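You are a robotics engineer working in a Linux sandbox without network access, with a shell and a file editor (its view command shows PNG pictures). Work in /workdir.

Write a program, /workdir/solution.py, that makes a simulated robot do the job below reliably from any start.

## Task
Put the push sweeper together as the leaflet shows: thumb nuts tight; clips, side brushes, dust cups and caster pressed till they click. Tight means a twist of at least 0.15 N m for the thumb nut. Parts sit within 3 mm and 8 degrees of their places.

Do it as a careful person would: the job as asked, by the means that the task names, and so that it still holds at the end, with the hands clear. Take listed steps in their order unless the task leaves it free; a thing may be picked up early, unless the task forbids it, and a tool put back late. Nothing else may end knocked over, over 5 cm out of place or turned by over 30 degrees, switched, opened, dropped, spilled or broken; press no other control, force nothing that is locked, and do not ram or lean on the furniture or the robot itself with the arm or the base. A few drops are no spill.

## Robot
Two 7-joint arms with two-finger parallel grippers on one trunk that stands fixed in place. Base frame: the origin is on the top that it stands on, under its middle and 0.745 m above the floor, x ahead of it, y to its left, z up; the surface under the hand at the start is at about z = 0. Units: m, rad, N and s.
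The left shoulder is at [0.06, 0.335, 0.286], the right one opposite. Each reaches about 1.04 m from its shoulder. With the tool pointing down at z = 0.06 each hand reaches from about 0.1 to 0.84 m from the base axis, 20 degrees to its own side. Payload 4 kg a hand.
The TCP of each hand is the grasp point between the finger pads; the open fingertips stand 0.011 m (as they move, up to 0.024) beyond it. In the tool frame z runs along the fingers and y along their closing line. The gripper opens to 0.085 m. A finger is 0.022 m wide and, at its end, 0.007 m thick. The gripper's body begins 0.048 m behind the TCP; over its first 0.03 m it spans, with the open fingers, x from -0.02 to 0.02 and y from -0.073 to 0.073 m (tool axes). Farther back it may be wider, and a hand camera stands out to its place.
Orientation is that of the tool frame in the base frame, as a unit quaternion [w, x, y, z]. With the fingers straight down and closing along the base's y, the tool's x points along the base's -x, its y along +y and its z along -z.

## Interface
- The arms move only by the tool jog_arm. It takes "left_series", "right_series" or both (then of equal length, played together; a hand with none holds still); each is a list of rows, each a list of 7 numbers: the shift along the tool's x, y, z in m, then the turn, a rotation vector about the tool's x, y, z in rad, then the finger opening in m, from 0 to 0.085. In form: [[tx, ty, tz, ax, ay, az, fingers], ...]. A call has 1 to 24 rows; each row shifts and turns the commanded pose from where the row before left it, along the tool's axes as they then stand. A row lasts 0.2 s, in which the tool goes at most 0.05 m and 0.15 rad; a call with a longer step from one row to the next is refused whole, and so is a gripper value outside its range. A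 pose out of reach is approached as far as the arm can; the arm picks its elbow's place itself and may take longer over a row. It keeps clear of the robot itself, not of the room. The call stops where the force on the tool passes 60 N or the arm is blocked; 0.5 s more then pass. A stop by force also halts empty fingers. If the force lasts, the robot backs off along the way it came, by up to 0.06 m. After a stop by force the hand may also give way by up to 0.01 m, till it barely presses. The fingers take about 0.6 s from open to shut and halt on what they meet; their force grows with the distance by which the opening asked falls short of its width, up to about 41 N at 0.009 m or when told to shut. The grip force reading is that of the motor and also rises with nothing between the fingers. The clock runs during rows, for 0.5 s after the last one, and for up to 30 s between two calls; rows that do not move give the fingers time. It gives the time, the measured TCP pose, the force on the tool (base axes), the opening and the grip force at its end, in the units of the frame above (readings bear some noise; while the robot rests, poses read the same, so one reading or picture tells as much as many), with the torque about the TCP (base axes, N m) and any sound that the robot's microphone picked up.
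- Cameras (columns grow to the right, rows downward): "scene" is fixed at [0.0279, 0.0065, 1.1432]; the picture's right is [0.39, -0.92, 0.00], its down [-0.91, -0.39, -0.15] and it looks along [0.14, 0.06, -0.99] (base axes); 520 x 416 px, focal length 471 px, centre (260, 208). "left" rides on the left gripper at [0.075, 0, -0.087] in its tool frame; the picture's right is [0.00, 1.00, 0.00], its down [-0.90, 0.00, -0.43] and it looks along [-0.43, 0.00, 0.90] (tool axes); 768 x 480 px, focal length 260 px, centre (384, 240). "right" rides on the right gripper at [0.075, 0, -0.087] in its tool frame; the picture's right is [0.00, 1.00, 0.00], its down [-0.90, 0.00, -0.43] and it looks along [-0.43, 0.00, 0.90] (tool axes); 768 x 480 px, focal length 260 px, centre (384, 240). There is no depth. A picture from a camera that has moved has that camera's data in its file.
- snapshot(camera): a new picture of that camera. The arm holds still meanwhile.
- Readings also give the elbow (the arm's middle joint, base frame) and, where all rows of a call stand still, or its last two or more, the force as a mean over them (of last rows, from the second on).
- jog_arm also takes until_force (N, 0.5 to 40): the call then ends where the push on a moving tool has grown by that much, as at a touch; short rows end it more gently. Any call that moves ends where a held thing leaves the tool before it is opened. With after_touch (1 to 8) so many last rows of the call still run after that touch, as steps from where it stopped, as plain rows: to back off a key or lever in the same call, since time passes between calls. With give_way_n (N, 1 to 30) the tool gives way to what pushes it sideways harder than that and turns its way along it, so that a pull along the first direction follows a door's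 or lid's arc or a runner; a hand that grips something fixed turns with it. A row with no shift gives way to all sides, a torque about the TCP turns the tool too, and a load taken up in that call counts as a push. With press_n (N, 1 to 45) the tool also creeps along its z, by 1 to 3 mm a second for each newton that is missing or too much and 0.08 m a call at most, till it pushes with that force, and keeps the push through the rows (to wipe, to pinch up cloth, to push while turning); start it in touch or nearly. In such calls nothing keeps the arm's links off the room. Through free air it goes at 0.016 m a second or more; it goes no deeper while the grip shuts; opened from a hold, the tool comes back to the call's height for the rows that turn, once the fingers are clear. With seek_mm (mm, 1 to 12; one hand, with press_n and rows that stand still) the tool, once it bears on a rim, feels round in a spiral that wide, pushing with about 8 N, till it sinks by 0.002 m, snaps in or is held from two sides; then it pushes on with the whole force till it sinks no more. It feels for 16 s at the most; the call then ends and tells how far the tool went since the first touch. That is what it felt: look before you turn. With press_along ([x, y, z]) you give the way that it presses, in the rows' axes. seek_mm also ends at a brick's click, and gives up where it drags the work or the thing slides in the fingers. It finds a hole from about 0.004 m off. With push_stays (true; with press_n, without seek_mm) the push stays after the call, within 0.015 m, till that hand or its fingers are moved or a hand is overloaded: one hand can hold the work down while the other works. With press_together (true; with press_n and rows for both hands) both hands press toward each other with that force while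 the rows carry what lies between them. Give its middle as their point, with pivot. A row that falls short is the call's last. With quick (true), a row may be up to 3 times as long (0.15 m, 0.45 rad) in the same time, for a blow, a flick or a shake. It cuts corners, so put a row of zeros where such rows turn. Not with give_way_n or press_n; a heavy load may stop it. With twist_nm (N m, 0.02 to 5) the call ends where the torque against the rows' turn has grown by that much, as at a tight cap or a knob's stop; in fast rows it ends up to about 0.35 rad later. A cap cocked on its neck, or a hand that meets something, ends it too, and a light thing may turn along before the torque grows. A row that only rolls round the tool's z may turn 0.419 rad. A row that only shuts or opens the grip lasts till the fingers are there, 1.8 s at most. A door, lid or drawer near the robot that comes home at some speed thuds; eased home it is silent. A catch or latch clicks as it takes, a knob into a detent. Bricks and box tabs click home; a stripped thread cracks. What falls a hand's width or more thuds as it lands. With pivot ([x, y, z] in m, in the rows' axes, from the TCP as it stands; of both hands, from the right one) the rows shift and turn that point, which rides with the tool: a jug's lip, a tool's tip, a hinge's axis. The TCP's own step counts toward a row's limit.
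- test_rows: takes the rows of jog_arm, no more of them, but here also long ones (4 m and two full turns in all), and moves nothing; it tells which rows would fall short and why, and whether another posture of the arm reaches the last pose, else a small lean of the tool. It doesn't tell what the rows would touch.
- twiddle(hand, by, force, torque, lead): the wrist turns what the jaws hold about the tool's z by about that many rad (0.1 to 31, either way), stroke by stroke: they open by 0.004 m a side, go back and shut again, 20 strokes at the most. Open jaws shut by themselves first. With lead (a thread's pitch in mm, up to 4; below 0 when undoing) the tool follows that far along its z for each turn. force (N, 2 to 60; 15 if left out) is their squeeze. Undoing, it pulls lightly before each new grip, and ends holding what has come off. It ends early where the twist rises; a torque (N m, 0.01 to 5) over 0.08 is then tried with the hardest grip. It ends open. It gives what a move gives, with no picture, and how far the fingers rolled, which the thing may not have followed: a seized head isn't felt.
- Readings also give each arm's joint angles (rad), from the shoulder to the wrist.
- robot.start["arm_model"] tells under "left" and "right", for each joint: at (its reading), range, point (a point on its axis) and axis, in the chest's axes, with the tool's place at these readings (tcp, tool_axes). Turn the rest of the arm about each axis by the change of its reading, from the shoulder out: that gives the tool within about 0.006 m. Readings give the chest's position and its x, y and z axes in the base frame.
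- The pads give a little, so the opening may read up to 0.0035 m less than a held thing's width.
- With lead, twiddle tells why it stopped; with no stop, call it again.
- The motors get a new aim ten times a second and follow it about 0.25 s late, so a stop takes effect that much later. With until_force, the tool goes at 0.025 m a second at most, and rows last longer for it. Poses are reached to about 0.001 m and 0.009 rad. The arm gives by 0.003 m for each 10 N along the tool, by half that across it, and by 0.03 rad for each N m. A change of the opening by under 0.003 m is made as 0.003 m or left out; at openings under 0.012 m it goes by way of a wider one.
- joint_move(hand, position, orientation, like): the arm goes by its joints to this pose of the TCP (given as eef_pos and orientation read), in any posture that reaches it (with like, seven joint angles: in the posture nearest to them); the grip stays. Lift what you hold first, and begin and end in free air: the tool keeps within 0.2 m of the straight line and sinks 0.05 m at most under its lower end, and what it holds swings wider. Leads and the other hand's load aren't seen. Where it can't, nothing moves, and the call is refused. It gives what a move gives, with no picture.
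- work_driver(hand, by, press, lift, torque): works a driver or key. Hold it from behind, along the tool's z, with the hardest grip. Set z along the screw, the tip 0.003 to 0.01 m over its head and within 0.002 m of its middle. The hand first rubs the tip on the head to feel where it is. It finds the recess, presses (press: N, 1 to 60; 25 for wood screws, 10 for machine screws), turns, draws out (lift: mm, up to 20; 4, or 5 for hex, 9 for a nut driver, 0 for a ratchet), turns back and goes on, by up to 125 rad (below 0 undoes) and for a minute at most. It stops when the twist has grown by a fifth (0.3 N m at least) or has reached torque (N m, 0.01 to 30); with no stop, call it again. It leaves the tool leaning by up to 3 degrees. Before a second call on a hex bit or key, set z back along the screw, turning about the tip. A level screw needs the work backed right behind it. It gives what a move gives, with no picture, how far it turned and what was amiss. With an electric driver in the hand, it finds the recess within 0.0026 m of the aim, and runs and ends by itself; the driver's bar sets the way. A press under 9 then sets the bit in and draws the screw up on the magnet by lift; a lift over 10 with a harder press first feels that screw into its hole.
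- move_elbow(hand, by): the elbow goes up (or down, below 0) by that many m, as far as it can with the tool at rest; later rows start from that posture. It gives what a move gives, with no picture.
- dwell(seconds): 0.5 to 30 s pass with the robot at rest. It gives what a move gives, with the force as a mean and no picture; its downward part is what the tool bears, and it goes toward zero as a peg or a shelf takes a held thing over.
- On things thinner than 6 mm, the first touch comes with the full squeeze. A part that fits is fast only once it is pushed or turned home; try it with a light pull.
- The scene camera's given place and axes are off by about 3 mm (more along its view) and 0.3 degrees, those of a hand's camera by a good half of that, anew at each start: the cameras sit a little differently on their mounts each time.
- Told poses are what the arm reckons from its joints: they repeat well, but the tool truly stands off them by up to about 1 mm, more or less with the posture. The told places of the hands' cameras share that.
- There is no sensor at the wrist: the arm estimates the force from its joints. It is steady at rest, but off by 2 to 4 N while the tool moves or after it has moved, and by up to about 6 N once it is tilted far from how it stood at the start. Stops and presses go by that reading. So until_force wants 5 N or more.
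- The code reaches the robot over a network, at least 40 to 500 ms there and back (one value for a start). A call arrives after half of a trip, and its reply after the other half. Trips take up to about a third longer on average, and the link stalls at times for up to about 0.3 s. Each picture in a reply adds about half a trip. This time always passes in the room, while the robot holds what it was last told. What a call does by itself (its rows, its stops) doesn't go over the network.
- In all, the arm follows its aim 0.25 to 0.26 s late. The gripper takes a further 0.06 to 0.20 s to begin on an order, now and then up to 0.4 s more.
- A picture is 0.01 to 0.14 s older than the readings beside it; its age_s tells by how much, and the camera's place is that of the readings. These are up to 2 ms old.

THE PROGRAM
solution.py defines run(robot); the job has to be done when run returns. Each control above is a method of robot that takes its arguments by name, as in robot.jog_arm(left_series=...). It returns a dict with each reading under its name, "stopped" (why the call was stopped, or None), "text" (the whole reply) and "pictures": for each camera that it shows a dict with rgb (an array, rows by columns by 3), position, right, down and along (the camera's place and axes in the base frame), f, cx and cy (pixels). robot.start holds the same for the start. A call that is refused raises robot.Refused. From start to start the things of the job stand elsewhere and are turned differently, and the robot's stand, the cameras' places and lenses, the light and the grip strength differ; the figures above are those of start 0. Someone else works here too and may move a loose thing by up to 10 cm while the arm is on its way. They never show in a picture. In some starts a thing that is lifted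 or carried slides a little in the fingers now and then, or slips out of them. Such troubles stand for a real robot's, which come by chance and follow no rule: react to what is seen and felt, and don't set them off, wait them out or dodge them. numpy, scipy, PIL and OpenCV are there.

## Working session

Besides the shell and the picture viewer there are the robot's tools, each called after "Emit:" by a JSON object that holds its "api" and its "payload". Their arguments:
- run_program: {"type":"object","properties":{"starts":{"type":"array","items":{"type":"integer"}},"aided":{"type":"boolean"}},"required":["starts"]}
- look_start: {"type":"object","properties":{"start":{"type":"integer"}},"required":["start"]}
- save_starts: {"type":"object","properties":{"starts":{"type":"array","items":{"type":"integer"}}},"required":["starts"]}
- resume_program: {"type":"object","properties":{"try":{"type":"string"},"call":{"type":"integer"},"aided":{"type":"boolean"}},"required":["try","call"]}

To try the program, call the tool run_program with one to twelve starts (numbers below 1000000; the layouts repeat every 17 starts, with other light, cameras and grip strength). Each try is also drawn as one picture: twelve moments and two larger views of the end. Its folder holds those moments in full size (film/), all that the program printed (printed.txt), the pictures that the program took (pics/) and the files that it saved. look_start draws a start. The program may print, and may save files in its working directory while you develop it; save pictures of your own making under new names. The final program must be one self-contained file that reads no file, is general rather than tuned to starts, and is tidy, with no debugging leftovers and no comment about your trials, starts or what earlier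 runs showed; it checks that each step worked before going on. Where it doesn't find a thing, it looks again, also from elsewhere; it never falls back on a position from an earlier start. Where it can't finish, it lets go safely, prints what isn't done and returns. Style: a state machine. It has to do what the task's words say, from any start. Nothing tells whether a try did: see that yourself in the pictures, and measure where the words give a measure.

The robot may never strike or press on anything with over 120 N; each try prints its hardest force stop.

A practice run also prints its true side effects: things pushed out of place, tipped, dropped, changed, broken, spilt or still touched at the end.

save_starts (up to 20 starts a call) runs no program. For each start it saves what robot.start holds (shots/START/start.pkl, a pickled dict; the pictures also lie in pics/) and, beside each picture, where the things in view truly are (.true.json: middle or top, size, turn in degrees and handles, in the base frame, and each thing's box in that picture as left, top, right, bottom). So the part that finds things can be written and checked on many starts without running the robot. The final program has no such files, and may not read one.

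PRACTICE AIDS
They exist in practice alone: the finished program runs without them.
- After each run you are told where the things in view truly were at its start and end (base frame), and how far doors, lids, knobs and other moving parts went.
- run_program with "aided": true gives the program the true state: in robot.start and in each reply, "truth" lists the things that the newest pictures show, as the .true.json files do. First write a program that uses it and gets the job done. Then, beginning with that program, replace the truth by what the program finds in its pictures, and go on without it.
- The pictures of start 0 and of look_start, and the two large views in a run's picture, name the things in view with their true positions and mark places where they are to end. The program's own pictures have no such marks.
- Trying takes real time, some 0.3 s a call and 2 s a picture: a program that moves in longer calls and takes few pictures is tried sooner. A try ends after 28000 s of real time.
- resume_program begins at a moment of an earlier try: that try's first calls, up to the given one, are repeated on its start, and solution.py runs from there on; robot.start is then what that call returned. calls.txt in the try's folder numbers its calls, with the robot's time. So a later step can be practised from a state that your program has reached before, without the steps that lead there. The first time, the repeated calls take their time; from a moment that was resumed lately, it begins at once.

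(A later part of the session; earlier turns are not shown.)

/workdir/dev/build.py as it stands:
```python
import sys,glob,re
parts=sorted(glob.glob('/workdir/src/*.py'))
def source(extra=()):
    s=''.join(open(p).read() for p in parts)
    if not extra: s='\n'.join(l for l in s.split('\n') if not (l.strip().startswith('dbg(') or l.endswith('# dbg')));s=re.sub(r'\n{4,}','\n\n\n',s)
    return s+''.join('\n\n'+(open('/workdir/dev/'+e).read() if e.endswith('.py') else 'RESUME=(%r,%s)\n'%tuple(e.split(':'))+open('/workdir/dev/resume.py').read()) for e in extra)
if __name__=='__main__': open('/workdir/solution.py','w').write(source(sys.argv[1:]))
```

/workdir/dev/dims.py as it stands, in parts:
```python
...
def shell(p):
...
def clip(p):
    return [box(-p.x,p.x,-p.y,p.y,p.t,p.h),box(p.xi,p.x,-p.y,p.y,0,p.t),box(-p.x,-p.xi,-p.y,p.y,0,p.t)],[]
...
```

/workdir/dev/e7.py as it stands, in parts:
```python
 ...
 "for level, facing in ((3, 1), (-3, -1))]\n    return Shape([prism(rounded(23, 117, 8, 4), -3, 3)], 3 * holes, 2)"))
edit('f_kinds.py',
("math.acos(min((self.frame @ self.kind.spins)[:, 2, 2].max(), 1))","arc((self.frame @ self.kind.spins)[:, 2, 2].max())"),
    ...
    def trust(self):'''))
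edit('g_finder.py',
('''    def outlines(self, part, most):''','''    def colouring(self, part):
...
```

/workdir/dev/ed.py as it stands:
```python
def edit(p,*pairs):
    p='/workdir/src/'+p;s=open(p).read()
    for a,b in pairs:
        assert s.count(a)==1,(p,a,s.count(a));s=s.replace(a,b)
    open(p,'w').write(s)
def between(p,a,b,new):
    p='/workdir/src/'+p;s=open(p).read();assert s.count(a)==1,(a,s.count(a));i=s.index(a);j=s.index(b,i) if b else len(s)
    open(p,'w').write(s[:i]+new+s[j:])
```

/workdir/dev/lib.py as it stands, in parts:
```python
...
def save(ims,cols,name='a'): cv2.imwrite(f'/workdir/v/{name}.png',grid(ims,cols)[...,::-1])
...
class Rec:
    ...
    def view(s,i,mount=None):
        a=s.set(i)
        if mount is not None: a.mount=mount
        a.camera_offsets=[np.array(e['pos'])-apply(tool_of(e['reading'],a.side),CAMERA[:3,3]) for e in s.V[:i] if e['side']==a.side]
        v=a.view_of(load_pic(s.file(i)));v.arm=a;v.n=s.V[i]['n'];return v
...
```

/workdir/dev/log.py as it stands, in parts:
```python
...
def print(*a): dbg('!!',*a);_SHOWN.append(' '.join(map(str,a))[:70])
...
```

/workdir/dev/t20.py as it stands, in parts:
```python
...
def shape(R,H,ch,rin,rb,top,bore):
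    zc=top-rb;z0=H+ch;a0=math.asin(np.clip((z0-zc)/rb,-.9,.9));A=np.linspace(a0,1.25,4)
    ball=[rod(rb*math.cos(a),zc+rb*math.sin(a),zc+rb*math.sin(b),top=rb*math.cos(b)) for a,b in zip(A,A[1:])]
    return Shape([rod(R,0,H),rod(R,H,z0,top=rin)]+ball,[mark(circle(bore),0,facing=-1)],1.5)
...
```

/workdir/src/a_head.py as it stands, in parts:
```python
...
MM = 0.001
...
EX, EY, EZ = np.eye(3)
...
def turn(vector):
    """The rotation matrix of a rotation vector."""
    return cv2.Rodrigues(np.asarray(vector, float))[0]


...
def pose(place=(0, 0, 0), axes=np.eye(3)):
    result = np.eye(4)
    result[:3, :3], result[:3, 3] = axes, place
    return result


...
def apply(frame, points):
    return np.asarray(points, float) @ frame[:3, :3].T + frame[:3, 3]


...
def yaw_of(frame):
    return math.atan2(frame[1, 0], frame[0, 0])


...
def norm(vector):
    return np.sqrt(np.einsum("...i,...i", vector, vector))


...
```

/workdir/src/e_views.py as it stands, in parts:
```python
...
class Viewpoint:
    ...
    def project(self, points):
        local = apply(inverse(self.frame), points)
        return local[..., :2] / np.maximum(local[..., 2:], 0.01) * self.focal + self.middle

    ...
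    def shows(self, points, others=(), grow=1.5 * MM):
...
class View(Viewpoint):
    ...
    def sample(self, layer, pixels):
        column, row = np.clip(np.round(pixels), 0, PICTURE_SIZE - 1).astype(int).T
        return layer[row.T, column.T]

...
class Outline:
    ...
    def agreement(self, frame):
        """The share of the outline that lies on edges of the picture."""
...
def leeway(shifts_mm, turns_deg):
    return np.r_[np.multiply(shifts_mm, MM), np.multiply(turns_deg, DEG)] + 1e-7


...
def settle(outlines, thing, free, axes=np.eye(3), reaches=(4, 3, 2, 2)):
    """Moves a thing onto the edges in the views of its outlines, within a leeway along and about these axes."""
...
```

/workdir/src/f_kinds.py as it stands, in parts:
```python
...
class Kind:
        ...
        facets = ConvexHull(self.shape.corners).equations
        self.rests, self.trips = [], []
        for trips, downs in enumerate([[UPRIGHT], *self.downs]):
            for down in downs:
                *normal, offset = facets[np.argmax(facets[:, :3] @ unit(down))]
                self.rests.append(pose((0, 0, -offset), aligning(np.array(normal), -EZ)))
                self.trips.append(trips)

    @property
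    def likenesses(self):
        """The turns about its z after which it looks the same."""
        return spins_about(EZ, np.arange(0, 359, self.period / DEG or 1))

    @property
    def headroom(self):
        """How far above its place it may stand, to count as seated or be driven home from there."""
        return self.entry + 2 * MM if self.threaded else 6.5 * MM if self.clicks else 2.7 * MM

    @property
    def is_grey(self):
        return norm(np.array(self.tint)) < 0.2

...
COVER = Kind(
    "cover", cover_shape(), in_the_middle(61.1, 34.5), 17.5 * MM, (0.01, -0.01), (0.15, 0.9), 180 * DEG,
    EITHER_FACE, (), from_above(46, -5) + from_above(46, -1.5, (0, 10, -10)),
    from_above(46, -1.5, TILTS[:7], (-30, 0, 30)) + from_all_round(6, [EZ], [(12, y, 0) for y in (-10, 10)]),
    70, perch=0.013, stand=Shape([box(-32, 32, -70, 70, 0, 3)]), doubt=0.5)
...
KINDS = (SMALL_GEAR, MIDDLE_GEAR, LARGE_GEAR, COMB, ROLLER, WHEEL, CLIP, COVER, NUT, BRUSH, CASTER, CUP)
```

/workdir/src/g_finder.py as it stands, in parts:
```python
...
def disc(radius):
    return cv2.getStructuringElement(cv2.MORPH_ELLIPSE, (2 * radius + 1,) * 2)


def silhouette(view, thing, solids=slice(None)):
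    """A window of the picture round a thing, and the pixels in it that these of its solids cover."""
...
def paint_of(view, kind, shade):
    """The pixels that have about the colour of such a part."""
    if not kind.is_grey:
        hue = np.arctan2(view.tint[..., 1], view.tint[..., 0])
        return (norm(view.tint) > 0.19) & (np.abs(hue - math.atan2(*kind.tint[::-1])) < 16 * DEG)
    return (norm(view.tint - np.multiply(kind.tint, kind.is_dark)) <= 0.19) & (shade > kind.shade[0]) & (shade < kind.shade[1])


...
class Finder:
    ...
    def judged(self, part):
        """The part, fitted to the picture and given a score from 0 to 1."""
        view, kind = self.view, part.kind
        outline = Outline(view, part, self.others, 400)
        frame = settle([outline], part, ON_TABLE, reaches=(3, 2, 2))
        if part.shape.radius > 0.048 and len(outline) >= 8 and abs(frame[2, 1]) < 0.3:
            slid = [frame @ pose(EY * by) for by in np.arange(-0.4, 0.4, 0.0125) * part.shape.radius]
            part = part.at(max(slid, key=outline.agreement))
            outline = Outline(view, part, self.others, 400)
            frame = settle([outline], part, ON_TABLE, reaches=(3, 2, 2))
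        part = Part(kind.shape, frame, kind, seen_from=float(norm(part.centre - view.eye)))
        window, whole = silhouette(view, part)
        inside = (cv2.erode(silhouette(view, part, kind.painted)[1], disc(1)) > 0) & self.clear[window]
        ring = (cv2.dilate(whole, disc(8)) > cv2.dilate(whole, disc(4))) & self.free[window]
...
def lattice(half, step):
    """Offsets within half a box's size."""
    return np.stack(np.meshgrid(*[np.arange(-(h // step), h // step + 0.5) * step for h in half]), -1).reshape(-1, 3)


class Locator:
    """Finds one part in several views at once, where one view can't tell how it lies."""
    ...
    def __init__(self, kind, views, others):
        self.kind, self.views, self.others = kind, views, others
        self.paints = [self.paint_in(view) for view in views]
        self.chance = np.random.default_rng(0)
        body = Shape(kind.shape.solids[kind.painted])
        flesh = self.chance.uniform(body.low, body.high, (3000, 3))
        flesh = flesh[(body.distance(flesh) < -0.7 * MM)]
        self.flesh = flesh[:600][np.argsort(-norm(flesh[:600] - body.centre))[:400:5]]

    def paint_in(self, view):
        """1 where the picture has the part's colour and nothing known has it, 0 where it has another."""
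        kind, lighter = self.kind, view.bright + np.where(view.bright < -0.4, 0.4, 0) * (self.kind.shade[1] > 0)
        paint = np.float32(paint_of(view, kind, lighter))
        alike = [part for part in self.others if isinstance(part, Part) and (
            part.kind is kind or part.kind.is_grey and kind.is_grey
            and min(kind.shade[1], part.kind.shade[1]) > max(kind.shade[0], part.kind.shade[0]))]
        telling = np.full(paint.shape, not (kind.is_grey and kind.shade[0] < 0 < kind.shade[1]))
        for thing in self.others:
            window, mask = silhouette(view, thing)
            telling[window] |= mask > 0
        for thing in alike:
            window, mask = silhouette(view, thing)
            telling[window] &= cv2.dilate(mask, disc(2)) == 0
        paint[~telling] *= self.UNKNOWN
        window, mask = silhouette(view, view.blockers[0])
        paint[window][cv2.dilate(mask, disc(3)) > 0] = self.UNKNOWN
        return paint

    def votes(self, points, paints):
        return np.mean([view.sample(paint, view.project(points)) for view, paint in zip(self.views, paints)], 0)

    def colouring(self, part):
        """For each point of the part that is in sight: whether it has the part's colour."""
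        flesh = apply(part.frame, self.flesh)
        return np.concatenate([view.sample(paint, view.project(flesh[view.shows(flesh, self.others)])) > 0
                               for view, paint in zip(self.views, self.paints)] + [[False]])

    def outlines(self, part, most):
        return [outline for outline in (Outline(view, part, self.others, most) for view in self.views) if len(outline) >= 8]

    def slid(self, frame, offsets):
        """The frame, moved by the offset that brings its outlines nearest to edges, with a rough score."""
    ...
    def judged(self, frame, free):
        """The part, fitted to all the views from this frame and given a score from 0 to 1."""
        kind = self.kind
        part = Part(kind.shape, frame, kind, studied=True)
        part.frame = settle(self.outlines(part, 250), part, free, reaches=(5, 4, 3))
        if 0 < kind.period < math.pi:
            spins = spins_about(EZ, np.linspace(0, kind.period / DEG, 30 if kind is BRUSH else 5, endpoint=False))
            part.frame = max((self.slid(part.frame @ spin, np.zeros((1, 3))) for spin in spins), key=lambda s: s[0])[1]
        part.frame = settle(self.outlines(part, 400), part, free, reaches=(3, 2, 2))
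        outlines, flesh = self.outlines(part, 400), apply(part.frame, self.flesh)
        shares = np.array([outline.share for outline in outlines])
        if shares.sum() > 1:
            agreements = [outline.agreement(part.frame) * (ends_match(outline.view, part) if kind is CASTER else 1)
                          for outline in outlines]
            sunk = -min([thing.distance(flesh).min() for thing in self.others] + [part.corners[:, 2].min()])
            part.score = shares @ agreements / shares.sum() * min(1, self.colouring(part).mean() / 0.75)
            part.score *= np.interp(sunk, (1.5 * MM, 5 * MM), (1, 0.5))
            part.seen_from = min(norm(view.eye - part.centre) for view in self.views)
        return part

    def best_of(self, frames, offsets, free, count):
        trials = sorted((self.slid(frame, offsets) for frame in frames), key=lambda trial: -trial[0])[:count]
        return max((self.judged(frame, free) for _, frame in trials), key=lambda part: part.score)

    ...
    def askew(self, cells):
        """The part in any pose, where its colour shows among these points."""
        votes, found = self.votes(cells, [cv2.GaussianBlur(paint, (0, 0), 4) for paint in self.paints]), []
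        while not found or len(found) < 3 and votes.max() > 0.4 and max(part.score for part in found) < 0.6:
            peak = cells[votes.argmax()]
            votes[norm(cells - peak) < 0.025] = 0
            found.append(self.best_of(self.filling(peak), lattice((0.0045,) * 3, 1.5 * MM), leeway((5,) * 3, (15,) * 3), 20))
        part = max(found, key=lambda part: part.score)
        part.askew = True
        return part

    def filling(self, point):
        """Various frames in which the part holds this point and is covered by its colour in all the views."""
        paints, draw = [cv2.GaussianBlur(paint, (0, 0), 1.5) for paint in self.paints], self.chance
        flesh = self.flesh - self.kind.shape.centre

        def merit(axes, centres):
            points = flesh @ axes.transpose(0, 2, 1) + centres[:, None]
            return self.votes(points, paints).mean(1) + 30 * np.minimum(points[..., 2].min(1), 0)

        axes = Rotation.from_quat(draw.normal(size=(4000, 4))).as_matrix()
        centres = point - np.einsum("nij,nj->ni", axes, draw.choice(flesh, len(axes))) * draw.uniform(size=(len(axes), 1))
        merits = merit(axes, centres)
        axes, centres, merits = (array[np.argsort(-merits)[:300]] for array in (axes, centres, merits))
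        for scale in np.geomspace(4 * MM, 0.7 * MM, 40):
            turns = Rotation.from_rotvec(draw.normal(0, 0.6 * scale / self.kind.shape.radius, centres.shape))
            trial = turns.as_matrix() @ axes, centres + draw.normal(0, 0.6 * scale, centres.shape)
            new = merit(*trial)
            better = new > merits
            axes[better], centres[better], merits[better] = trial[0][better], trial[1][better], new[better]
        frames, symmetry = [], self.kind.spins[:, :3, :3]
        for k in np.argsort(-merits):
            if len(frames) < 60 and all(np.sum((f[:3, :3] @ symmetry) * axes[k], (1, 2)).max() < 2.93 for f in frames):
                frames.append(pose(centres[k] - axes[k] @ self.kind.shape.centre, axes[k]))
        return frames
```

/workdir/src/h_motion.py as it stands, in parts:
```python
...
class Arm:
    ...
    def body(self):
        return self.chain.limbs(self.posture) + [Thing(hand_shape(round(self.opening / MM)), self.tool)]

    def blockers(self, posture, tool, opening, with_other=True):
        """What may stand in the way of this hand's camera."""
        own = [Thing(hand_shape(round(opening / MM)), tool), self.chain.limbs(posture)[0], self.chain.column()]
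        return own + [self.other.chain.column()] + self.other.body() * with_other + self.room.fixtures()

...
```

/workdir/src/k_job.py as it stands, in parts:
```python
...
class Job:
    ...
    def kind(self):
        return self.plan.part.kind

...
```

```bash
cd /workdir; grep -v -E "notice|missed|CHOOSE|SEARCH [0-9]" runs/027_start87/log.txt | cut -c1-200 | head -40; ls runs/027_start87/pics | head -20; cd dev; cat ov.py
```

```text
[715] CHECK 1246.3
[716]   placed cover 1 [0.56 0.55] [ 0.35  0.45 -0.55] [-0.7 -0.4 -0. ]
[716]   colour 80 0.0
[723]   placed cover 3 [0.28 0.28 0.41 0.41] [0.6  0.01 8.54] [0.2 1.5 0.1]
[723]   colour 200 0.05
[723] !! the cover doesn't sit in its place
[731]   located cover 0.31 [0.389 0.182 0.027] up [ 0.997  0.    -0.076] askew
[748]   located cover 0.17 [0.389 0.076 0.05 ] up [-0.961 -0.131 -0.245] askew
[784]   located cover 0.02 [-0.044 -0.36   0.013] up [-0.006  0.003  1.   ] 
[794]   located cover 0.18 [0.387 0.214 0.049] up [-0.992  0.122 -0.044] askew
[811]   located cover 0.16 [0.385 0.301 0.064] up [-0.931  0.346  0.112] askew
[848]   located cover 0.01 [-0.042  0.203  0.003] up [ 0.005 -0.001  1.   ] 
[857]   located cover 0.14 [0.408 0.256 0.117] up [ 0.464 -0.828 -0.315] askew
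[876]   located cover 0.16 [0.389 0.288 0.073] up [-0.932  0.333  0.145] askew
[911]   located cover 0.2 [0.39  0.277 0.043] up [ 0.861 -0.113 -0.496] askew
[927]   located cover 0.16 [0.388 0.259 0.076] up [-0.852  0.524  0.011] askew
[947] REFUSED left [ 1.431  0.565 -0.028  1.236  0.202  1.489 -1.237] [ 1.326  0.773  0.     0.985 -0.031  1.403 -1.017] [ 0.195 -0.251  0.22 ] other [ 0.276 -0.157  0.016  1.377  0.002  1.92   0.002]
[954]   shell 0.07 0.5 [-0.44 -3.16  0.  ] [-0.  0. -0.]
[962]   located cover 0.08 [-0.04  -0.356  0.013] up [ 0. -0.  1.] 
[962] !! SEARCH: there is no room to take a look
[962] RECOVER 2153.7
[973]   located cover 0.38 [0.381 0.144 0.035] up [ 0.919  0.001 -0.395] askew
[975] CLEAR_HANDS 2210.1
[976] !! not done: cover (1)
1001_left.json
1001_left.png
1010_left.json
1010_left.png
1014_left.json
1014_left.png
1018_right.json
1018_right.png
1020_right.json
1020_right.png
1022_right.json
1022_right.png
1026_right.json
1026_right.png
1028_right.json
1028_right.png
1030_right.json
1030_right.png
1033_right.json
1033_right.png
from lib import *
# ov.py run scale crop(x0,y0,x1,y1) cols [-n] calls...   overlays what the program believed after that look
a=sys.argv[1:];raw='-n' in a;a=[x for x in a if x!='-n'];sc=float(a[1]);x0,y0,x1,y1=map(int,a[2].split(','));ims=[];recs={}
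for tok in a[4:]:
    run,n=(tok.split(':') if ':' in tok else (a[0],tok));r=recs.setdefault(run,None) or Rec(run);recs[run]=r
    i=min(range(len(r.V)),key=lambda i:abs(r.V[i]['n']-int(n)));v=r.view(i)
    im=cv2.resize(np.clip(v.image[y0:y1,x0:x1]**0.8*140,0,255).astype(np.uint8),None,fx=sc,fy=sc,interpolation=cv2.INTER_CUBIC)
    if not raw:
        if i+1<len(r.V) and r.V[i+1]['shell'] is not None: r.room.shell=Thing(SHELL,r.V[i+1]['shell'])
        arm=v.arm;L=[]
        if arm.load:
            nx=r.V[i+1]['load'] if i+1<len(r.V) else None
            L=[arm.load.at(arm.tool@(nx[1] if nx else arm.load.frame))];dots(im,v,L[0],sc,(255,0,0),r=10,off=(x0,y0))
        dots(im,v,r.room.shell,sc,(255,255,0),L+r.room.fitted,r=8,off=(x0,y0))
        for p in r.room.loose+r.room.fitted: dots(im,v,p,sc,(255,0,255),L,r=6,off=(x0,y0))
    cv2.putText(im,f'{run[-7:]} {v.n}',(3,12),0,0.45,(255,255,255),1);ims.append(im)
save(ims,int(a[3]))
```

```bash
cd /workdir/dev; python -c "
from lib import *
r=Rec('027_start87');print([e['n'] for e in r.V][:14])"; python ov.py 027_start87 1 60,0,708,400 3 -n 716 719 721 723 725 727 729 731 973
```

```text
[716, 719, 721, 723, 725, 727, 729, 731, 733, 735, 737, 739, 741, 744]
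```

View /workdir/v/a.png

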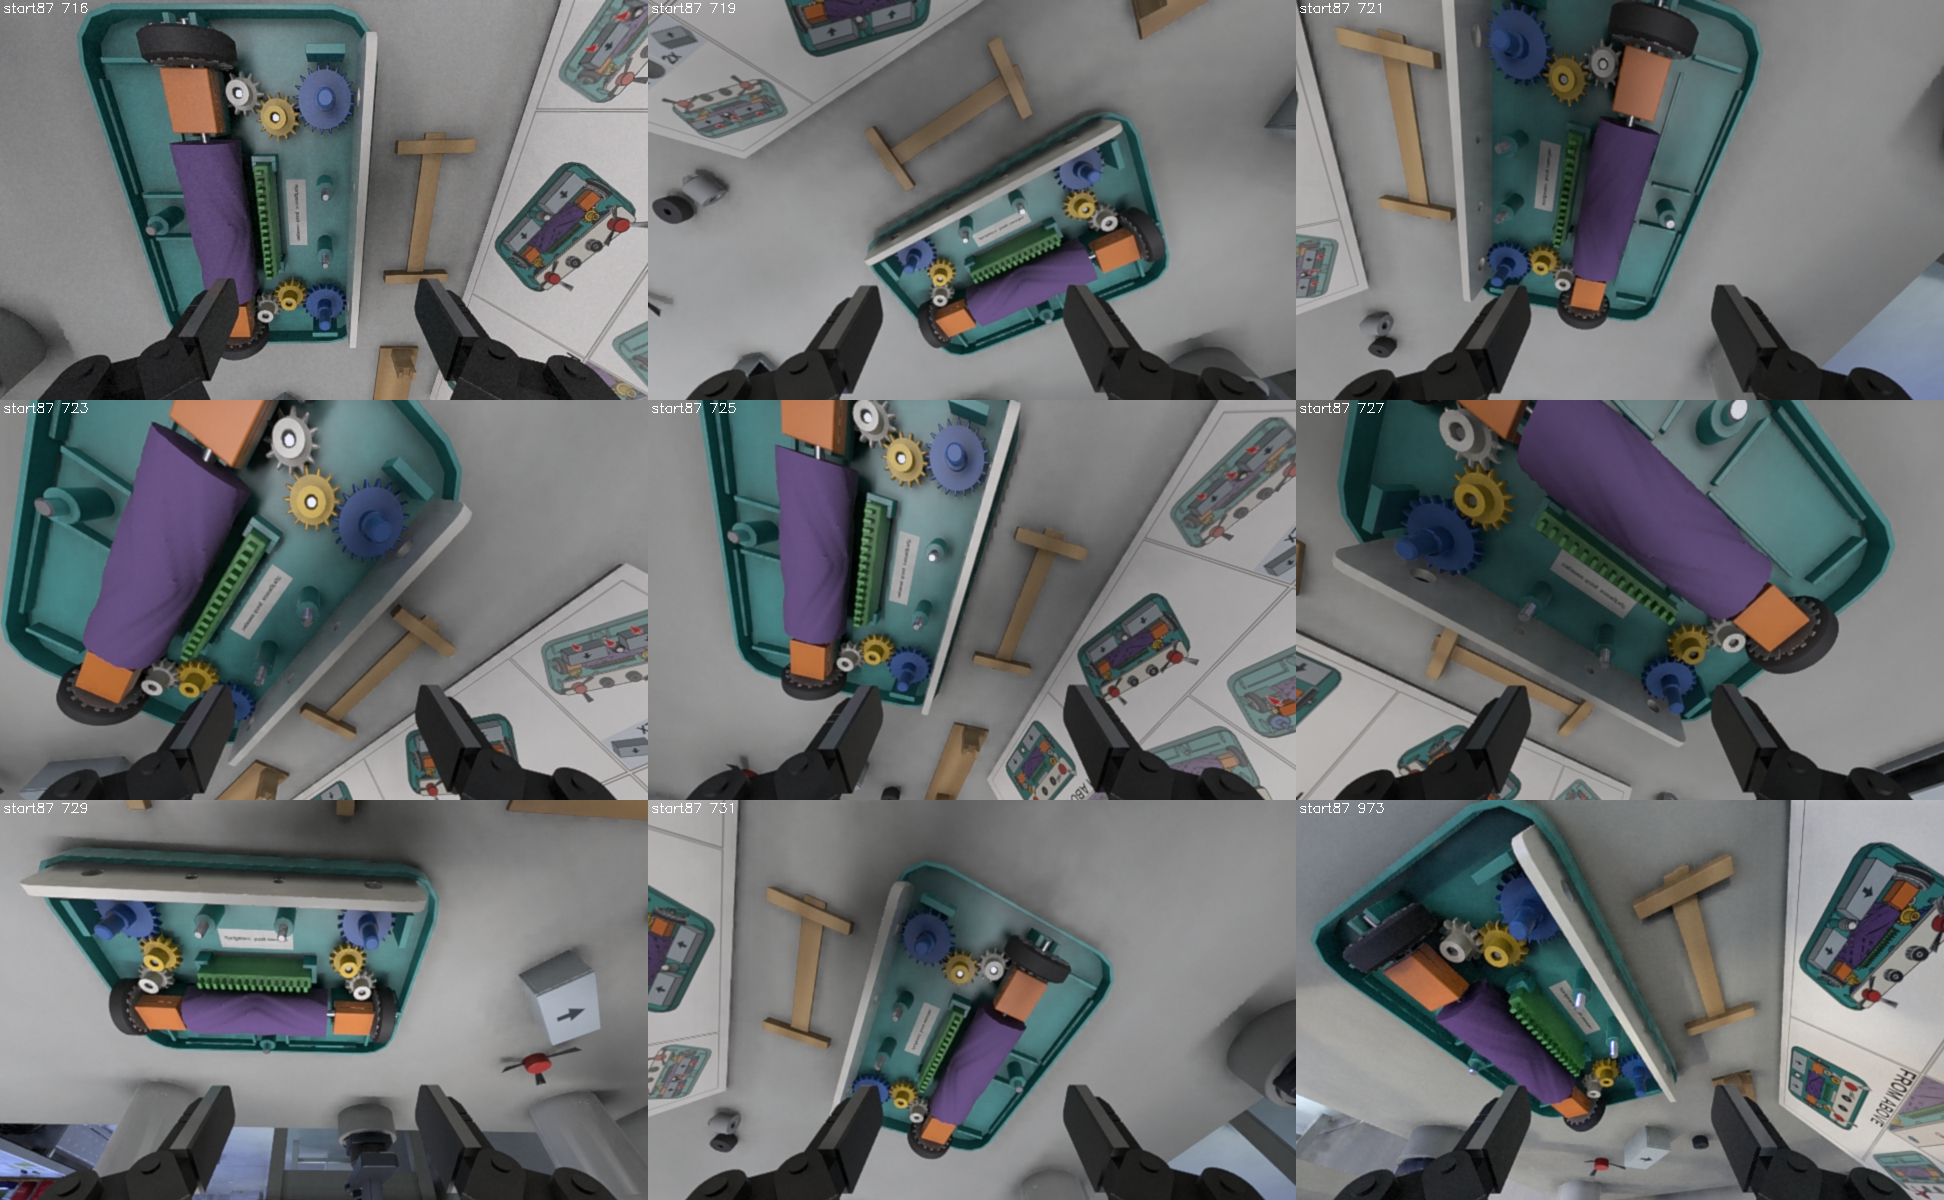

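```bash
cd /workdir/dev; cat > t71.py <<'E'
from lib import *
import lib;lib.dbg=lambda *a:0
r=Rec('027_start87')
sets=[[725,727,729,731],[741,744,746,748],[788,790,792,794],[967,969,971,973]]
for S in sets:
    idx=[min(range(len(r.V)),key=lambda i:abs(r.V[i]['n']-n)) for n in S];views=[r.view(i) for i in idx];room=r.room
    others=[room.shell]+room.fitted
    L=Locator(COVER,views,others)
    T=pose((0.388,0.149,0.027),turn(EZ*yaw_of(room.shell.frame))@turn(EY*math.pi/2))
    p=L.judged(T,leeway((5,)*3,(15,)*3))
    print(S,'true',round(p.score,2),p.centre,p.frame[2,:3],'agree',[round(o.agreement(p.frame),2) for o in L.outlines(p,400)],'col',L.colouring(p).mean().round(2))
    fl=apply(p.frame,L.flesh)
    for v in views:
        px=v.project(fl[v.shows(fl,others)])
        if len(px): print('   ',np.percentile(v.sample(v.bright,px),(10,50,90)).round(2),np.median([v.sample(v.tint[...,k],px) for k in (0,1)],1).round(2),np.percentile(np.hypot(*[v.sample(v.tint[...,k],px) for k in (0,1)]),(50,90)).round(2))
    if len(sys.argv)>1:
        t=time.time();f=L.askew(room.shell.centre*(1,1,0)+EZ*0.03+lattice((0.14,0.14,0.025),5*MM));print('   found',round(f.score,2),f.centre,f.frame[2,:3],round(time.time()-t))
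E
python t71.py
```

```text
[725, 727, 729, 731] true 0.29 [0.388 0.149 0.027] [-1.     0.001  0.005] agree [0.66, 0.84, 0.87, 0.81] col 0.28
    [0.08 0.26 0.42] [ 0.01 -0.  ] [0.01 0.04]
    [-1.14 -0.84 -0.59] [-0.04  0.02] [0.05 0.09]
    [-1.35 -0.37  0.12] [ 0.01 -0.05] [0.05 0.07]
    [-0.89 -0.39 -0.02] [-0.08  0.01] [0.1  0.17]
[741, 744, 746, 748] true 0.2 [0.388 0.15  0.027] [-1.    -0.001  0.003] agree [0.77, 0.95, 0.95, 0.89] col 0.18
    [-0.5   0.08  0.37] [-0.   -0.01] [0.02 0.14]
    [-0.44 -0.2  -0.01] [-0.04 -0.  ] [0.04 0.07]
    [-0.44 -0.2  -0.01] [-0.04 -0.  ] [0.04 0.07]
    [-0.9  -0.43  0.3 ] [-0.09  0.01] [0.09 0.19]
[788, 790, 792, 794] true 0.3 [0.388 0.149 0.027] [-1.    -0.    -0.003] agree [0.74, 0.82, 0.89, 0.83] col 0.28
    [0.14 0.32 0.38] [ 0.01 -0.  ] [0.02 0.04]
    [-1.12 -0.64  0.01] [-0.06  0.02] [0.07 0.1 ]
    [-0.65 -0.35 -0.13] [-0.03  0.01] [0.04 0.05]
    [-1.12 -0.18  0.32] [ 0.01 -0.05] [0.06 0.06]
[967, 969, 971, 973] true 0.16 [0.388 0.149 0.028] [-1.    -0.001  0.006] agree [0.93, 0.9, 0.9, 0.83] col 0.14
    [-0.91 -0.33  0.17] [-0.06  0.03] [0.07 0.12]
    [-1.38 -0.29  0.11] [-0.01 -0.04] [0.07 0.18]
    [-0.67 -0.22  0.22] [-0.06  0.04] [0.07 0.13]
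    [-0.82 -0.17  0.35] [-0.01 -0.05] [0.06 0.1 ]
```

```bash
cd /workdir/dev; cat > e11.py <<'E'
from ed import *
edit('g_finder.py',
('''        paint[~telling] *= self.UNKNOWN
''','''        paint[~telling] *= self.UNKNOWN
        if kind is COVER:           # white in deep shadow looks like any other grey
            paint = np.maximum(paint, self.UNKNOWN * paint_of(view, kind, np.maximum(view.bright + 1.3, 0).clip(max=0.5)))
'''),
('''        if 0 < kind.period < math.pi:
''','''        if kind.is_long:
            lengthwise = np.arange(-1, 1, 1.5 * MM / kind.shape.radius)[:, None] * kind.shape.radius * part.frame[:3, 1]
            part.frame = self.slid(part.frame, lengthwise)[1]
            part.frame = settle(self.outlines(part, 250), part, free, reaches=(5, 4, 3))
        if 0 < kind.period < math.pi:
'''),
("part.shape.radius > 0.048 and len","kind.is_long and len"))
edit('f_kinds.py',('''    @property
    def is_grey(self):''','''    @property
    def is_long(self):
        return self.shape.radius > 0.048

    @property
    def is_grey(self):'''))
E
python e11.py; python -c "
from lib import *
print([(k.name,round(k.shape.radius,3)) for k in KINDS])"; python t71.py 1 | grep -E "true|found"; grep -n "def slid" -A16 ../src/e_views.py
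```

```text
[('small gear', np.float64(0.017)), ('middle gear', np.float64(0.019)), ('large gear', np.float64(0.029)), ('comb', np.float64(0.05)), ('roller', np.float64(0.075)), ('wheel', np.float64(0.026)), ('clip', np.float64(0.023)), ('cover', np.float64(0.118)), ('thumb nut', np.float64(0.015)), ('side brush', np.float64(0.047)), ('caster', np.float64(0.017)), ('dust cup', np.float64(0.051))]
[725, 727, 729, 731] true 0.79 [0.388 0.149 0.027] [-1.     0.001  0.006] agree [0.66, 0.84, 0.87, 0.81] col 0.92
   found 0.36 [0.383 0.259 0.1  ] [ 0.766 -0.638  0.073] 9
[741, 744, 746, 748] true 0.87 [0.388 0.15  0.027] [-1.    -0.001  0.003] agree [0.77, 0.95, 0.95, 0.89] col 0.97
   found 0.12 [0.191 0.169 0.131] [0.399 0.903 0.158] 8
[788, 790, 792, 794] true 0.81 [0.388 0.149 0.027] [-1.    -0.    -0.003] agree [0.74, 0.82, 0.89, 0.83] col 0.94
   found 0.27 [0.535 0.198 0.097] [-0.852 -0.32  -0.414] 6
[967, 969, 971, 973] true 0.89 [0.388 0.149 0.028] [-1.    -0.001  0.006] agree [0.93, 0.9, 0.9, 0.83] col 0.91
   found 0.33 [0.418 0.163 0.113] [ 0.092 -0.9    0.425] 8
155:    def slid(self, frame, shifts):
156-        """Roughly how well the outline lies on edges, for each of these shifts over the picture (whole px)."""
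157-        maps, (pixels, normals, lengths) = self.view.edges_facing(), self.drawn(frame)
158-        strides = np.array([1, maps.shape[2]])
159-        facing = np.round(np.arctan2(normals[:, 1], normals[:, 0]) * 8 / math.pi).astype(int) % 8
160-        spots = (np.clip(np.round(pixels).astype(int), 0, PICTURE_SIZE - 1) + SWEEP_REACH) @ strides + facing * maps[0].size
161-        return np.float32(lengths / lengths.sum()) @ maps.take(spots[:, None] + np.clip(shifts, -SWEEP_REACH, SWEEP_REACH) @ strides)
162-
163-    def agreement(self, frame):
164-        """The share of the outline that lies on edges of the picture."""
165-        if len(self) < 8:
166-            return 0.0
167-        pixels, normals, lengths = self.drawn(frame)
168-        gaps, strength = self.view.nearest_edges(pixels, normals, 2)
169-        return float(lengths @ (strength * np.exp(-0.5 * (gaps / 0.8) ** 2)) / lengths.sum())
170-
171-
```

```bash
cd /workdir/dev; cat > e12.py <<'E'
from ed import *
edit('g_finder.py',
('''            paint = np.maximum(paint, self.UNKNOWN * paint_of(view, kind, np.maximum(view.bright + 1.3, 0).clip(max=0.5)))
''','''            paint = np.maximum(paint, np.float32(0.02) * paint_of(view, kind, np.minimum(view.bright + 1.3, 0.5)))
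'''),
('''        if kind.is_long:
            lengthwise = np.arange(-1, 1, 1.5 * MM / kind.shape.radius)[:, None] * kind.shape.radius * part.frame[:3, 1]
            part.frame = self.slid(part.frame, lengthwise)[1]
            part.frame = settle(self.outlines(part, 250), part, free, reaches=(5, 4, 3))
''',''),
('''            found.append(self.best_of(self.filling(peak), lattice((0.0045,) * 3, 1.5 * MM), leeway((5,) * 3, (15,) * 3), 20))
''','''            found += [self.best_of(self.filling(peak, flesh), lattice((0.0045,) * 3, 1.5 * MM), leeway((5,) * 3, (15,) * 3), 20)
                      for flesh in self.lit_regions]
'''),
("len(found) < 3 and","len(found) < 3 * len(self.lit_regions) and"),
('''        self.flesh = flesh[:600][np.argsort(-norm(flesh[:600] - body.centre))[:400:5]]
''','''        self.flesh = flesh[:600][np.argsort(-norm(flesh[:600] - body.centre))[:400:5]]
        self.lit_regions = [self.flesh] + [np.linspace((0.023, -0.112, 0), (0.023, 0.112, 0), 40)] * (kind is COVER)
'''),
('''    def filling(self, point):
        """Various frames in which the part holds this point and is covered by its colour in all the views."""''',
'''    def filling(self, point, flesh):
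        """Various frames in which these points of the part lie about a point, on its colour in all the views."""'''),
("        flesh = self.flesh - self.kind.shape.centre\n","        flesh = flesh - self.kind.shape.centre\n"))
E
python e12.py;  python t71.py 1 | grep -E "true|found"
```

```text
[725, 727, 729, 731] true 0.79 [0.388 0.149 0.027] [-1.     0.001  0.005] agree [0.66, 0.84, 0.87, 0.81] col 0.92
   found 0.35 [0.391 0.275 0.047] [ 0.95   0.209 -0.231] 12
[741, 744, 746, 748] true 0.87 [0.388 0.15  0.027] [-1.    -0.001  0.003] agree [0.77, 0.95, 0.95, 0.89] col 0.97
   found 0.16 [0.184 0.213 0.03 ] [-0.546 -0.007 -0.838] 22
[788, 790, 792, 794] true 0.81 [0.388 0.149 0.027] [-1.    -0.    -0.003] agree [0.74, 0.82, 0.89, 0.83] col 0.94
   found 0.19 [0.49  0.258 0.047] [-0.948 -0.156  0.279] 14
[967, 969, 971, 973] true 0.89 [0.388 0.149 0.028] [-1.    -0.001  0.006] agree [0.93, 0.9, 0.9, 0.83] col 0.91
   found 0.63 [0.388 0.121 0.028] [1.    0.    0.005] 16
```

```bash
cd /workdir/dev; cat > t72.py <<'E'
from lib import *
import lib;lib.dbg=lambda *a:0
r=Rec('027_start87')
sets=[[725,727,729,731],[741,744,746,748],[788,790,792,794],[967,969,971,973]]
ims=[]
for S in sets:
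    idx=[min(range(len(r.V)),key=lambda i:abs(r.V[i]['n']-n)) for n in S];views=[r.view(i) for i in idx];room=r.room
    others=[room.shell]+room.fitted
    L=Locator(COVER,views,others)
    T=pose((0.388,0.149,0.027),turn(EZ*yaw_of(room.shell.frame))@turn(EY*-math.pi/2))
    paints=[cv2.GaussianBlur(p,(0,0),1.5) for p in L.paints]
    print(S,'ridge',L.votes(apply(T,L.lit_regions[1]),paints).mean().round(2),[v.sample(p,v.project(apply(T,L.lit_regions[1]))).mean().round(2) for v,p in zip(views,paints)])
    cells=room.shell.centre*(1,1,0)+EZ*0.03+lattice((0.14,0.14,0.025),5*MM)
    votes=L.votes(cells,[cv2.GaussianBlur(p,(0,0),4) for p in L.paints])
    for k in range(5):
        pk=cells[votes.argmax()];print('   ',pk,votes.max().round(2));votes[norm(cells-pk)<0.025]=0
    ims+=[cv2.resize(np.uint8(np.dstack([p]*3)*255),None,fx=.6,fy=.6) for p in L.paints]
save(ims,4)
E
python t72.py
```

```text
[725, 727, 729, 731] ridge 0.62 [np.float32(0.96), np.float32(0.1), np.float32(0.9), np.float32(0.52)]
    [0.387 0.252 0.05 ] 0.6
    [0.327 0.262 0.055] 0.57
    [0.307 0.287 0.05 ] 0.57
    [0.387 0.202 0.05 ] 0.55
    [0.387 0.172 0.05 ] 0.53
[741, 744, 746, 748] ridge 0.7 [np.float32(0.68), np.float32(0.81), np.float32(0.81), np.float32(0.53)]
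    [0.162 0.182 0.02 ] 0.75
    [0.162 0.217 0.015] 0.75
    [0.172 0.242 0.025] 0.75
    [0.177 0.212 0.035] 0.75
    [0.442 0.052 0.03 ] 0.75
[788, 790, 792, 794] ridge 0.8 [np.float32(0.92), np.float32(0.59), np.float32(0.97), np.float32(0.71)]
    [0.397 0.287 0.055] 0.74
    [0.442 0.282 0.045] 0.69
    [0.387 0.287 0.02 ] 0.65
    [0.387 0.252 0.05 ] 0.63
    [0.387 0.127 0.05 ] 0.63
[967, 969, 971, 973] ridge 0.9 [np.float32(0.98), np.float32(0.98), np.float32(0.67), np.float32(0.96)]
    [0.388 0.171 0.05 ] 0.76
    [0.388 0.246 0.05 ] 0.72
    [0.388 0.111 0.05 ] 0.71
    [0.388 0.196 0.05 ] 0.71
    [0.388 0.141 0.05 ] 0.66
```

View /workdir/v/a.png

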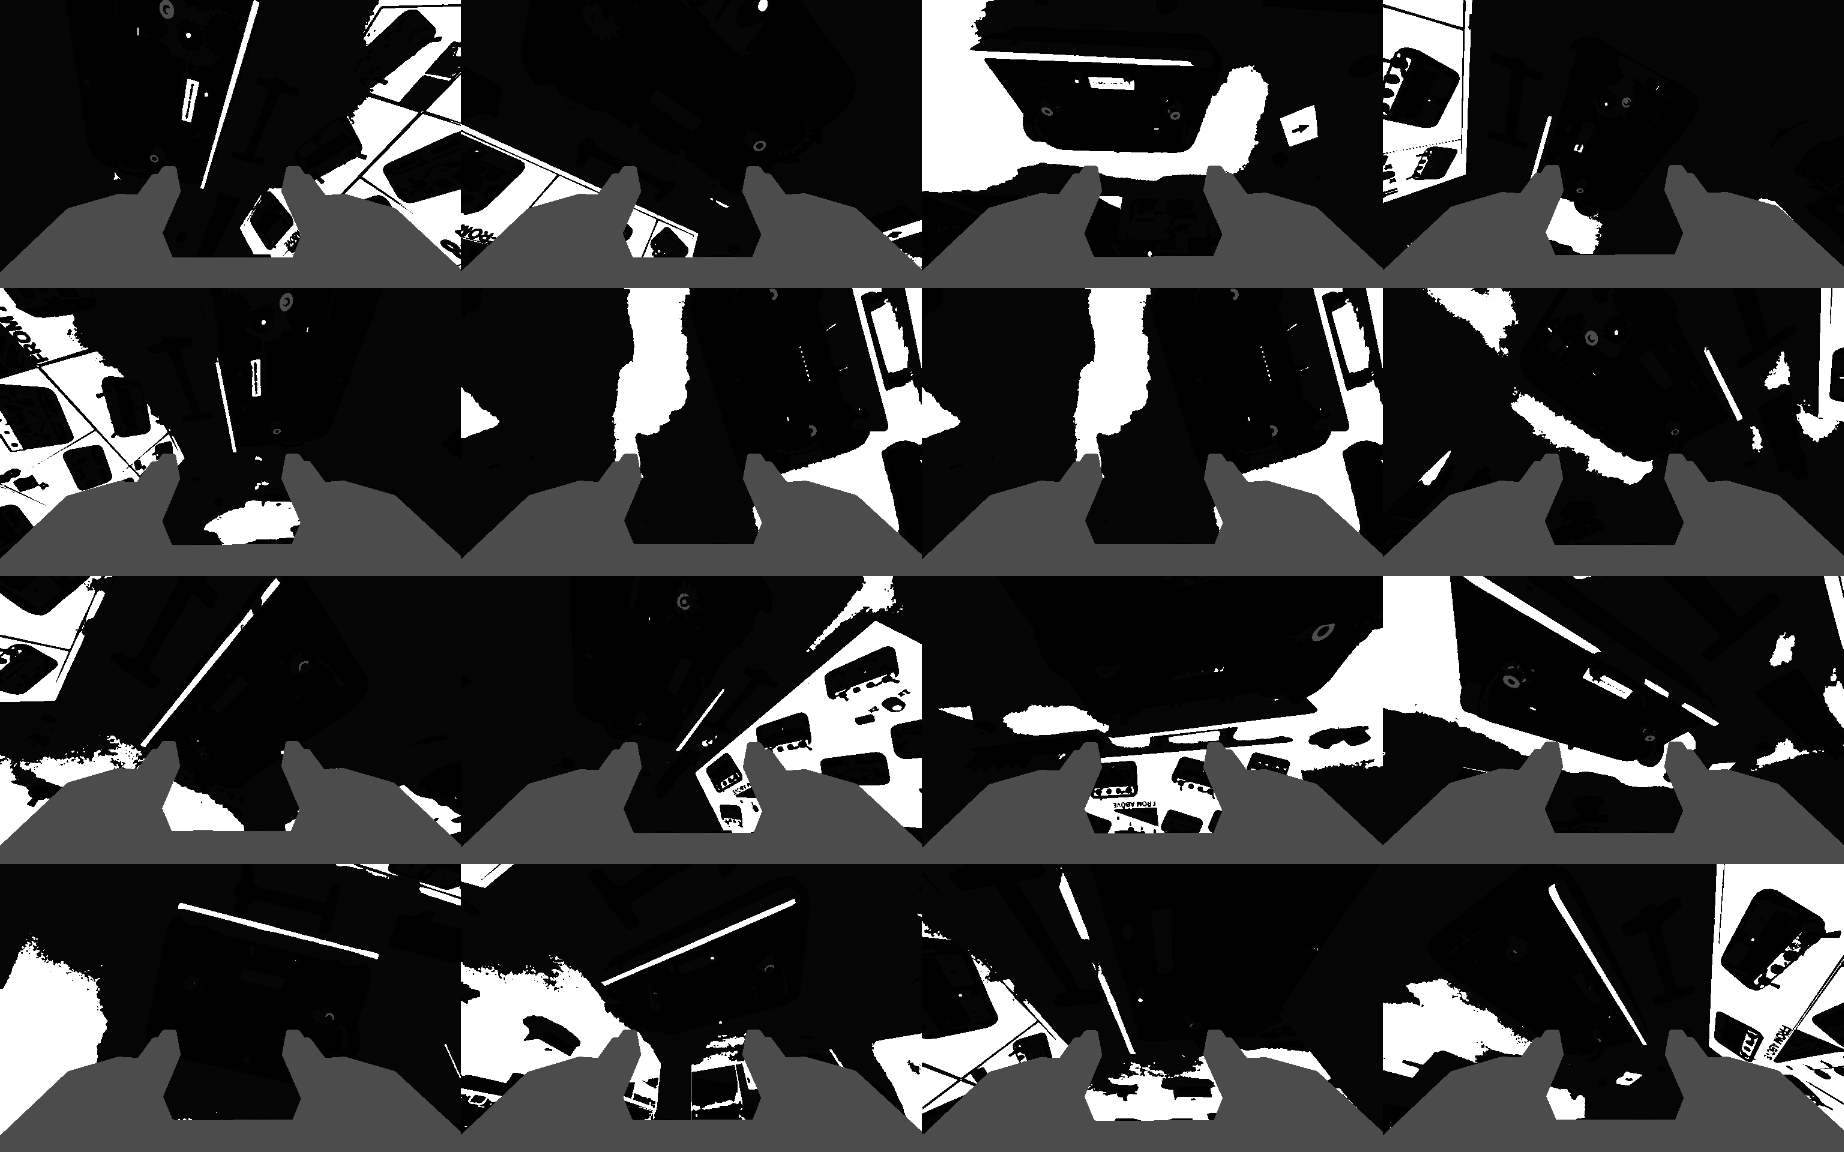

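```bash
cd /workdir/dev; cat > e13.py <<'E'
from ed import *
between('g_finder.py','    def paint_in(self','    def votes(','''    def paint_in(self, view):
        """1 where the picture has the part's colour and nothing known has it, 0 where it has another."""
        kind, is_pale = self.kind, self.kind.is_grey and not self.kind.is_dark
        shadow = 1.3 if kind is COVER else 0.4 * is_pale
        paint = np.float32(paint_of(view, kind, np.clip(np.mean(kind.shade), view.bright, view.bright + shadow)))
        alike = [part for part in self.others if isinstance(part, Part) and (
            part.kind is kind or part.kind.is_grey and kind.is_grey
            and min(kind.shade[1], part.kind.shade[1]) > max(kind.shade[0] - shadow, part.kind.shade[0]))]
        telling = np.full(paint.shape, not is_pale)
        for thing in self.others:
            window, mask = silhouette(view, thing)
            telling[window] |= mask > 0
        for thing in alike:
            window, mask = silhouette(view, thing)
            telling[window] &= cv2.dilate(mask, disc(2)) == 0
        paint[~telling] *= self.UNKNOWN
        window, mask = silhouette(view, view.blockers[0])
        paint[window][cv2.dilate(mask, disc(3)) > 0] = self.UNKNOWN
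        return paint

''')
edit('g_finder.py',
('''            found += [self.best_of(self.filling(peak, flesh), lattice((0.0045,) * 3, 1.5 * MM), leeway((5,) * 3, (15,) * 3), 20)
                      for flesh in self.lit_regions]
''','''            found.append(self.best_of(self.filling(peak), lattice((0.0045,) * 3, 1.5 * MM), leeway((5,) * 3, (15,) * 3), 20))
'''),
("len(found) < 3 * len(self.lit_regions) and","len(found) < 3 and"),
('''        self.lit_regions = [self.flesh] + [np.linspace((0.023, -0.112, 0), (0.023, 0.112, 0), 40)] * (kind is COVER)
''',''),
('''    def filling(self, point, flesh):
        """Various frames in which these points of the part lie about a point, on its colour in all the views."""''',
'''    def filling(self, point):
        """Various frames in which the part holds this point and is covered by its colour in all the views."""'''),
("        flesh = flesh - self.kind.shape.centre\n","        flesh = self.flesh - self.kind.shape.centre\n"))
E
python e13.py; sed -i 's/L.lit_regions\[1\]/L.flesh/g; s/\[741,744,746,748\]/[739,741,744,748]/' t72.py t71.py; python t71.py 1 | grep -E "true|found"; python t72.py
```

```text
[725, 727, 729, 731] true 0.79 [0.388 0.149 0.027] [-1.     0.001  0.005] agree [0.66, 0.84, 0.87, 0.81] col 0.92
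   found 0.51 [0.392 0.112 0.028] [-0.986  0.006  0.165] 7
[739, 741, 744, 748] true 0.84 [0.388 0.149 0.027] [-1.    -0.001  0.003] agree [0.83, 0.75, 0.94, 0.9] col 0.97
   found 0.63 [0.393 0.168 0.028] [-0.976  0.001 -0.216] 5
[788, 790, 792, 794] true 0.81 [0.388 0.149 0.027] [-1.    -0.    -0.003] agree [0.74, 0.82, 0.89, 0.83] col 0.94
   found 0.5 [0.387 0.149 0.027] [-0.979  0.     0.203] 7
[967, 969, 971, 973] true 0.89 [0.388 0.149 0.028] [-1.    -0.001  0.006] agree [0.93, 0.9, 0.9, 0.83] col 0.91
   found 0.69 [0.388 0.159 0.028] [-1.    -0.001  0.005] 7
[725, 727, 729, 731] ridge 0.78 [np.float32(0.97), np.float32(0.5), np.float32(0.87), np.float32(0.8)]
    [0.337 0.152 0.005] 0.97
    [0.342 0.127 0.005] 0.97
    [0.387 0.222 0.025] 0.95
    [0.387 0.197 0.025] 0.92
    [0.387 0.157 0.025] 0.92
[739, 741, 744, 748] ridge 0.72 [np.float32(0.78), np.float32(0.95), np.float32(0.5), np.float32(0.64)]
    [0.392 0.077 0.015] 0.98
    [0.392 0.107 0.015] 0.98
    [0.392 0.137 0.015] 0.98
    [0.392 0.162 0.015] 0.97
    [0.392 0.212 0.015] 0.97
[788, 790, 792, 794] ridge 0.77 [np.float32(0.98), np.float32(0.71), np.float32(0.47), np.float32(0.92)]
    [0.387 0.152 0.02 ] 0.96
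    [0.387 0.207 0.02 ] 0.96
    [0.387 0.097 0.02 ] 0.96
    [0.387 0.122 0.02 ] 0.96
    [0.387 0.182 0.025] 0.94
[967, 969, 971, 973] ridge 0.8 [np.float32(0.78), np.float32(0.82), np.float32(0.66), np.float32(0.94)]
    [0.388 0.111 0.03 ] 1.0
    [0.388 0.081 0.03 ] 0.99
    [0.388 0.151 0.03 ] 0.99
    [0.388 0.201 0.03 ] 0.99
    [0.383 0.176 0.03 ] 0.98
```

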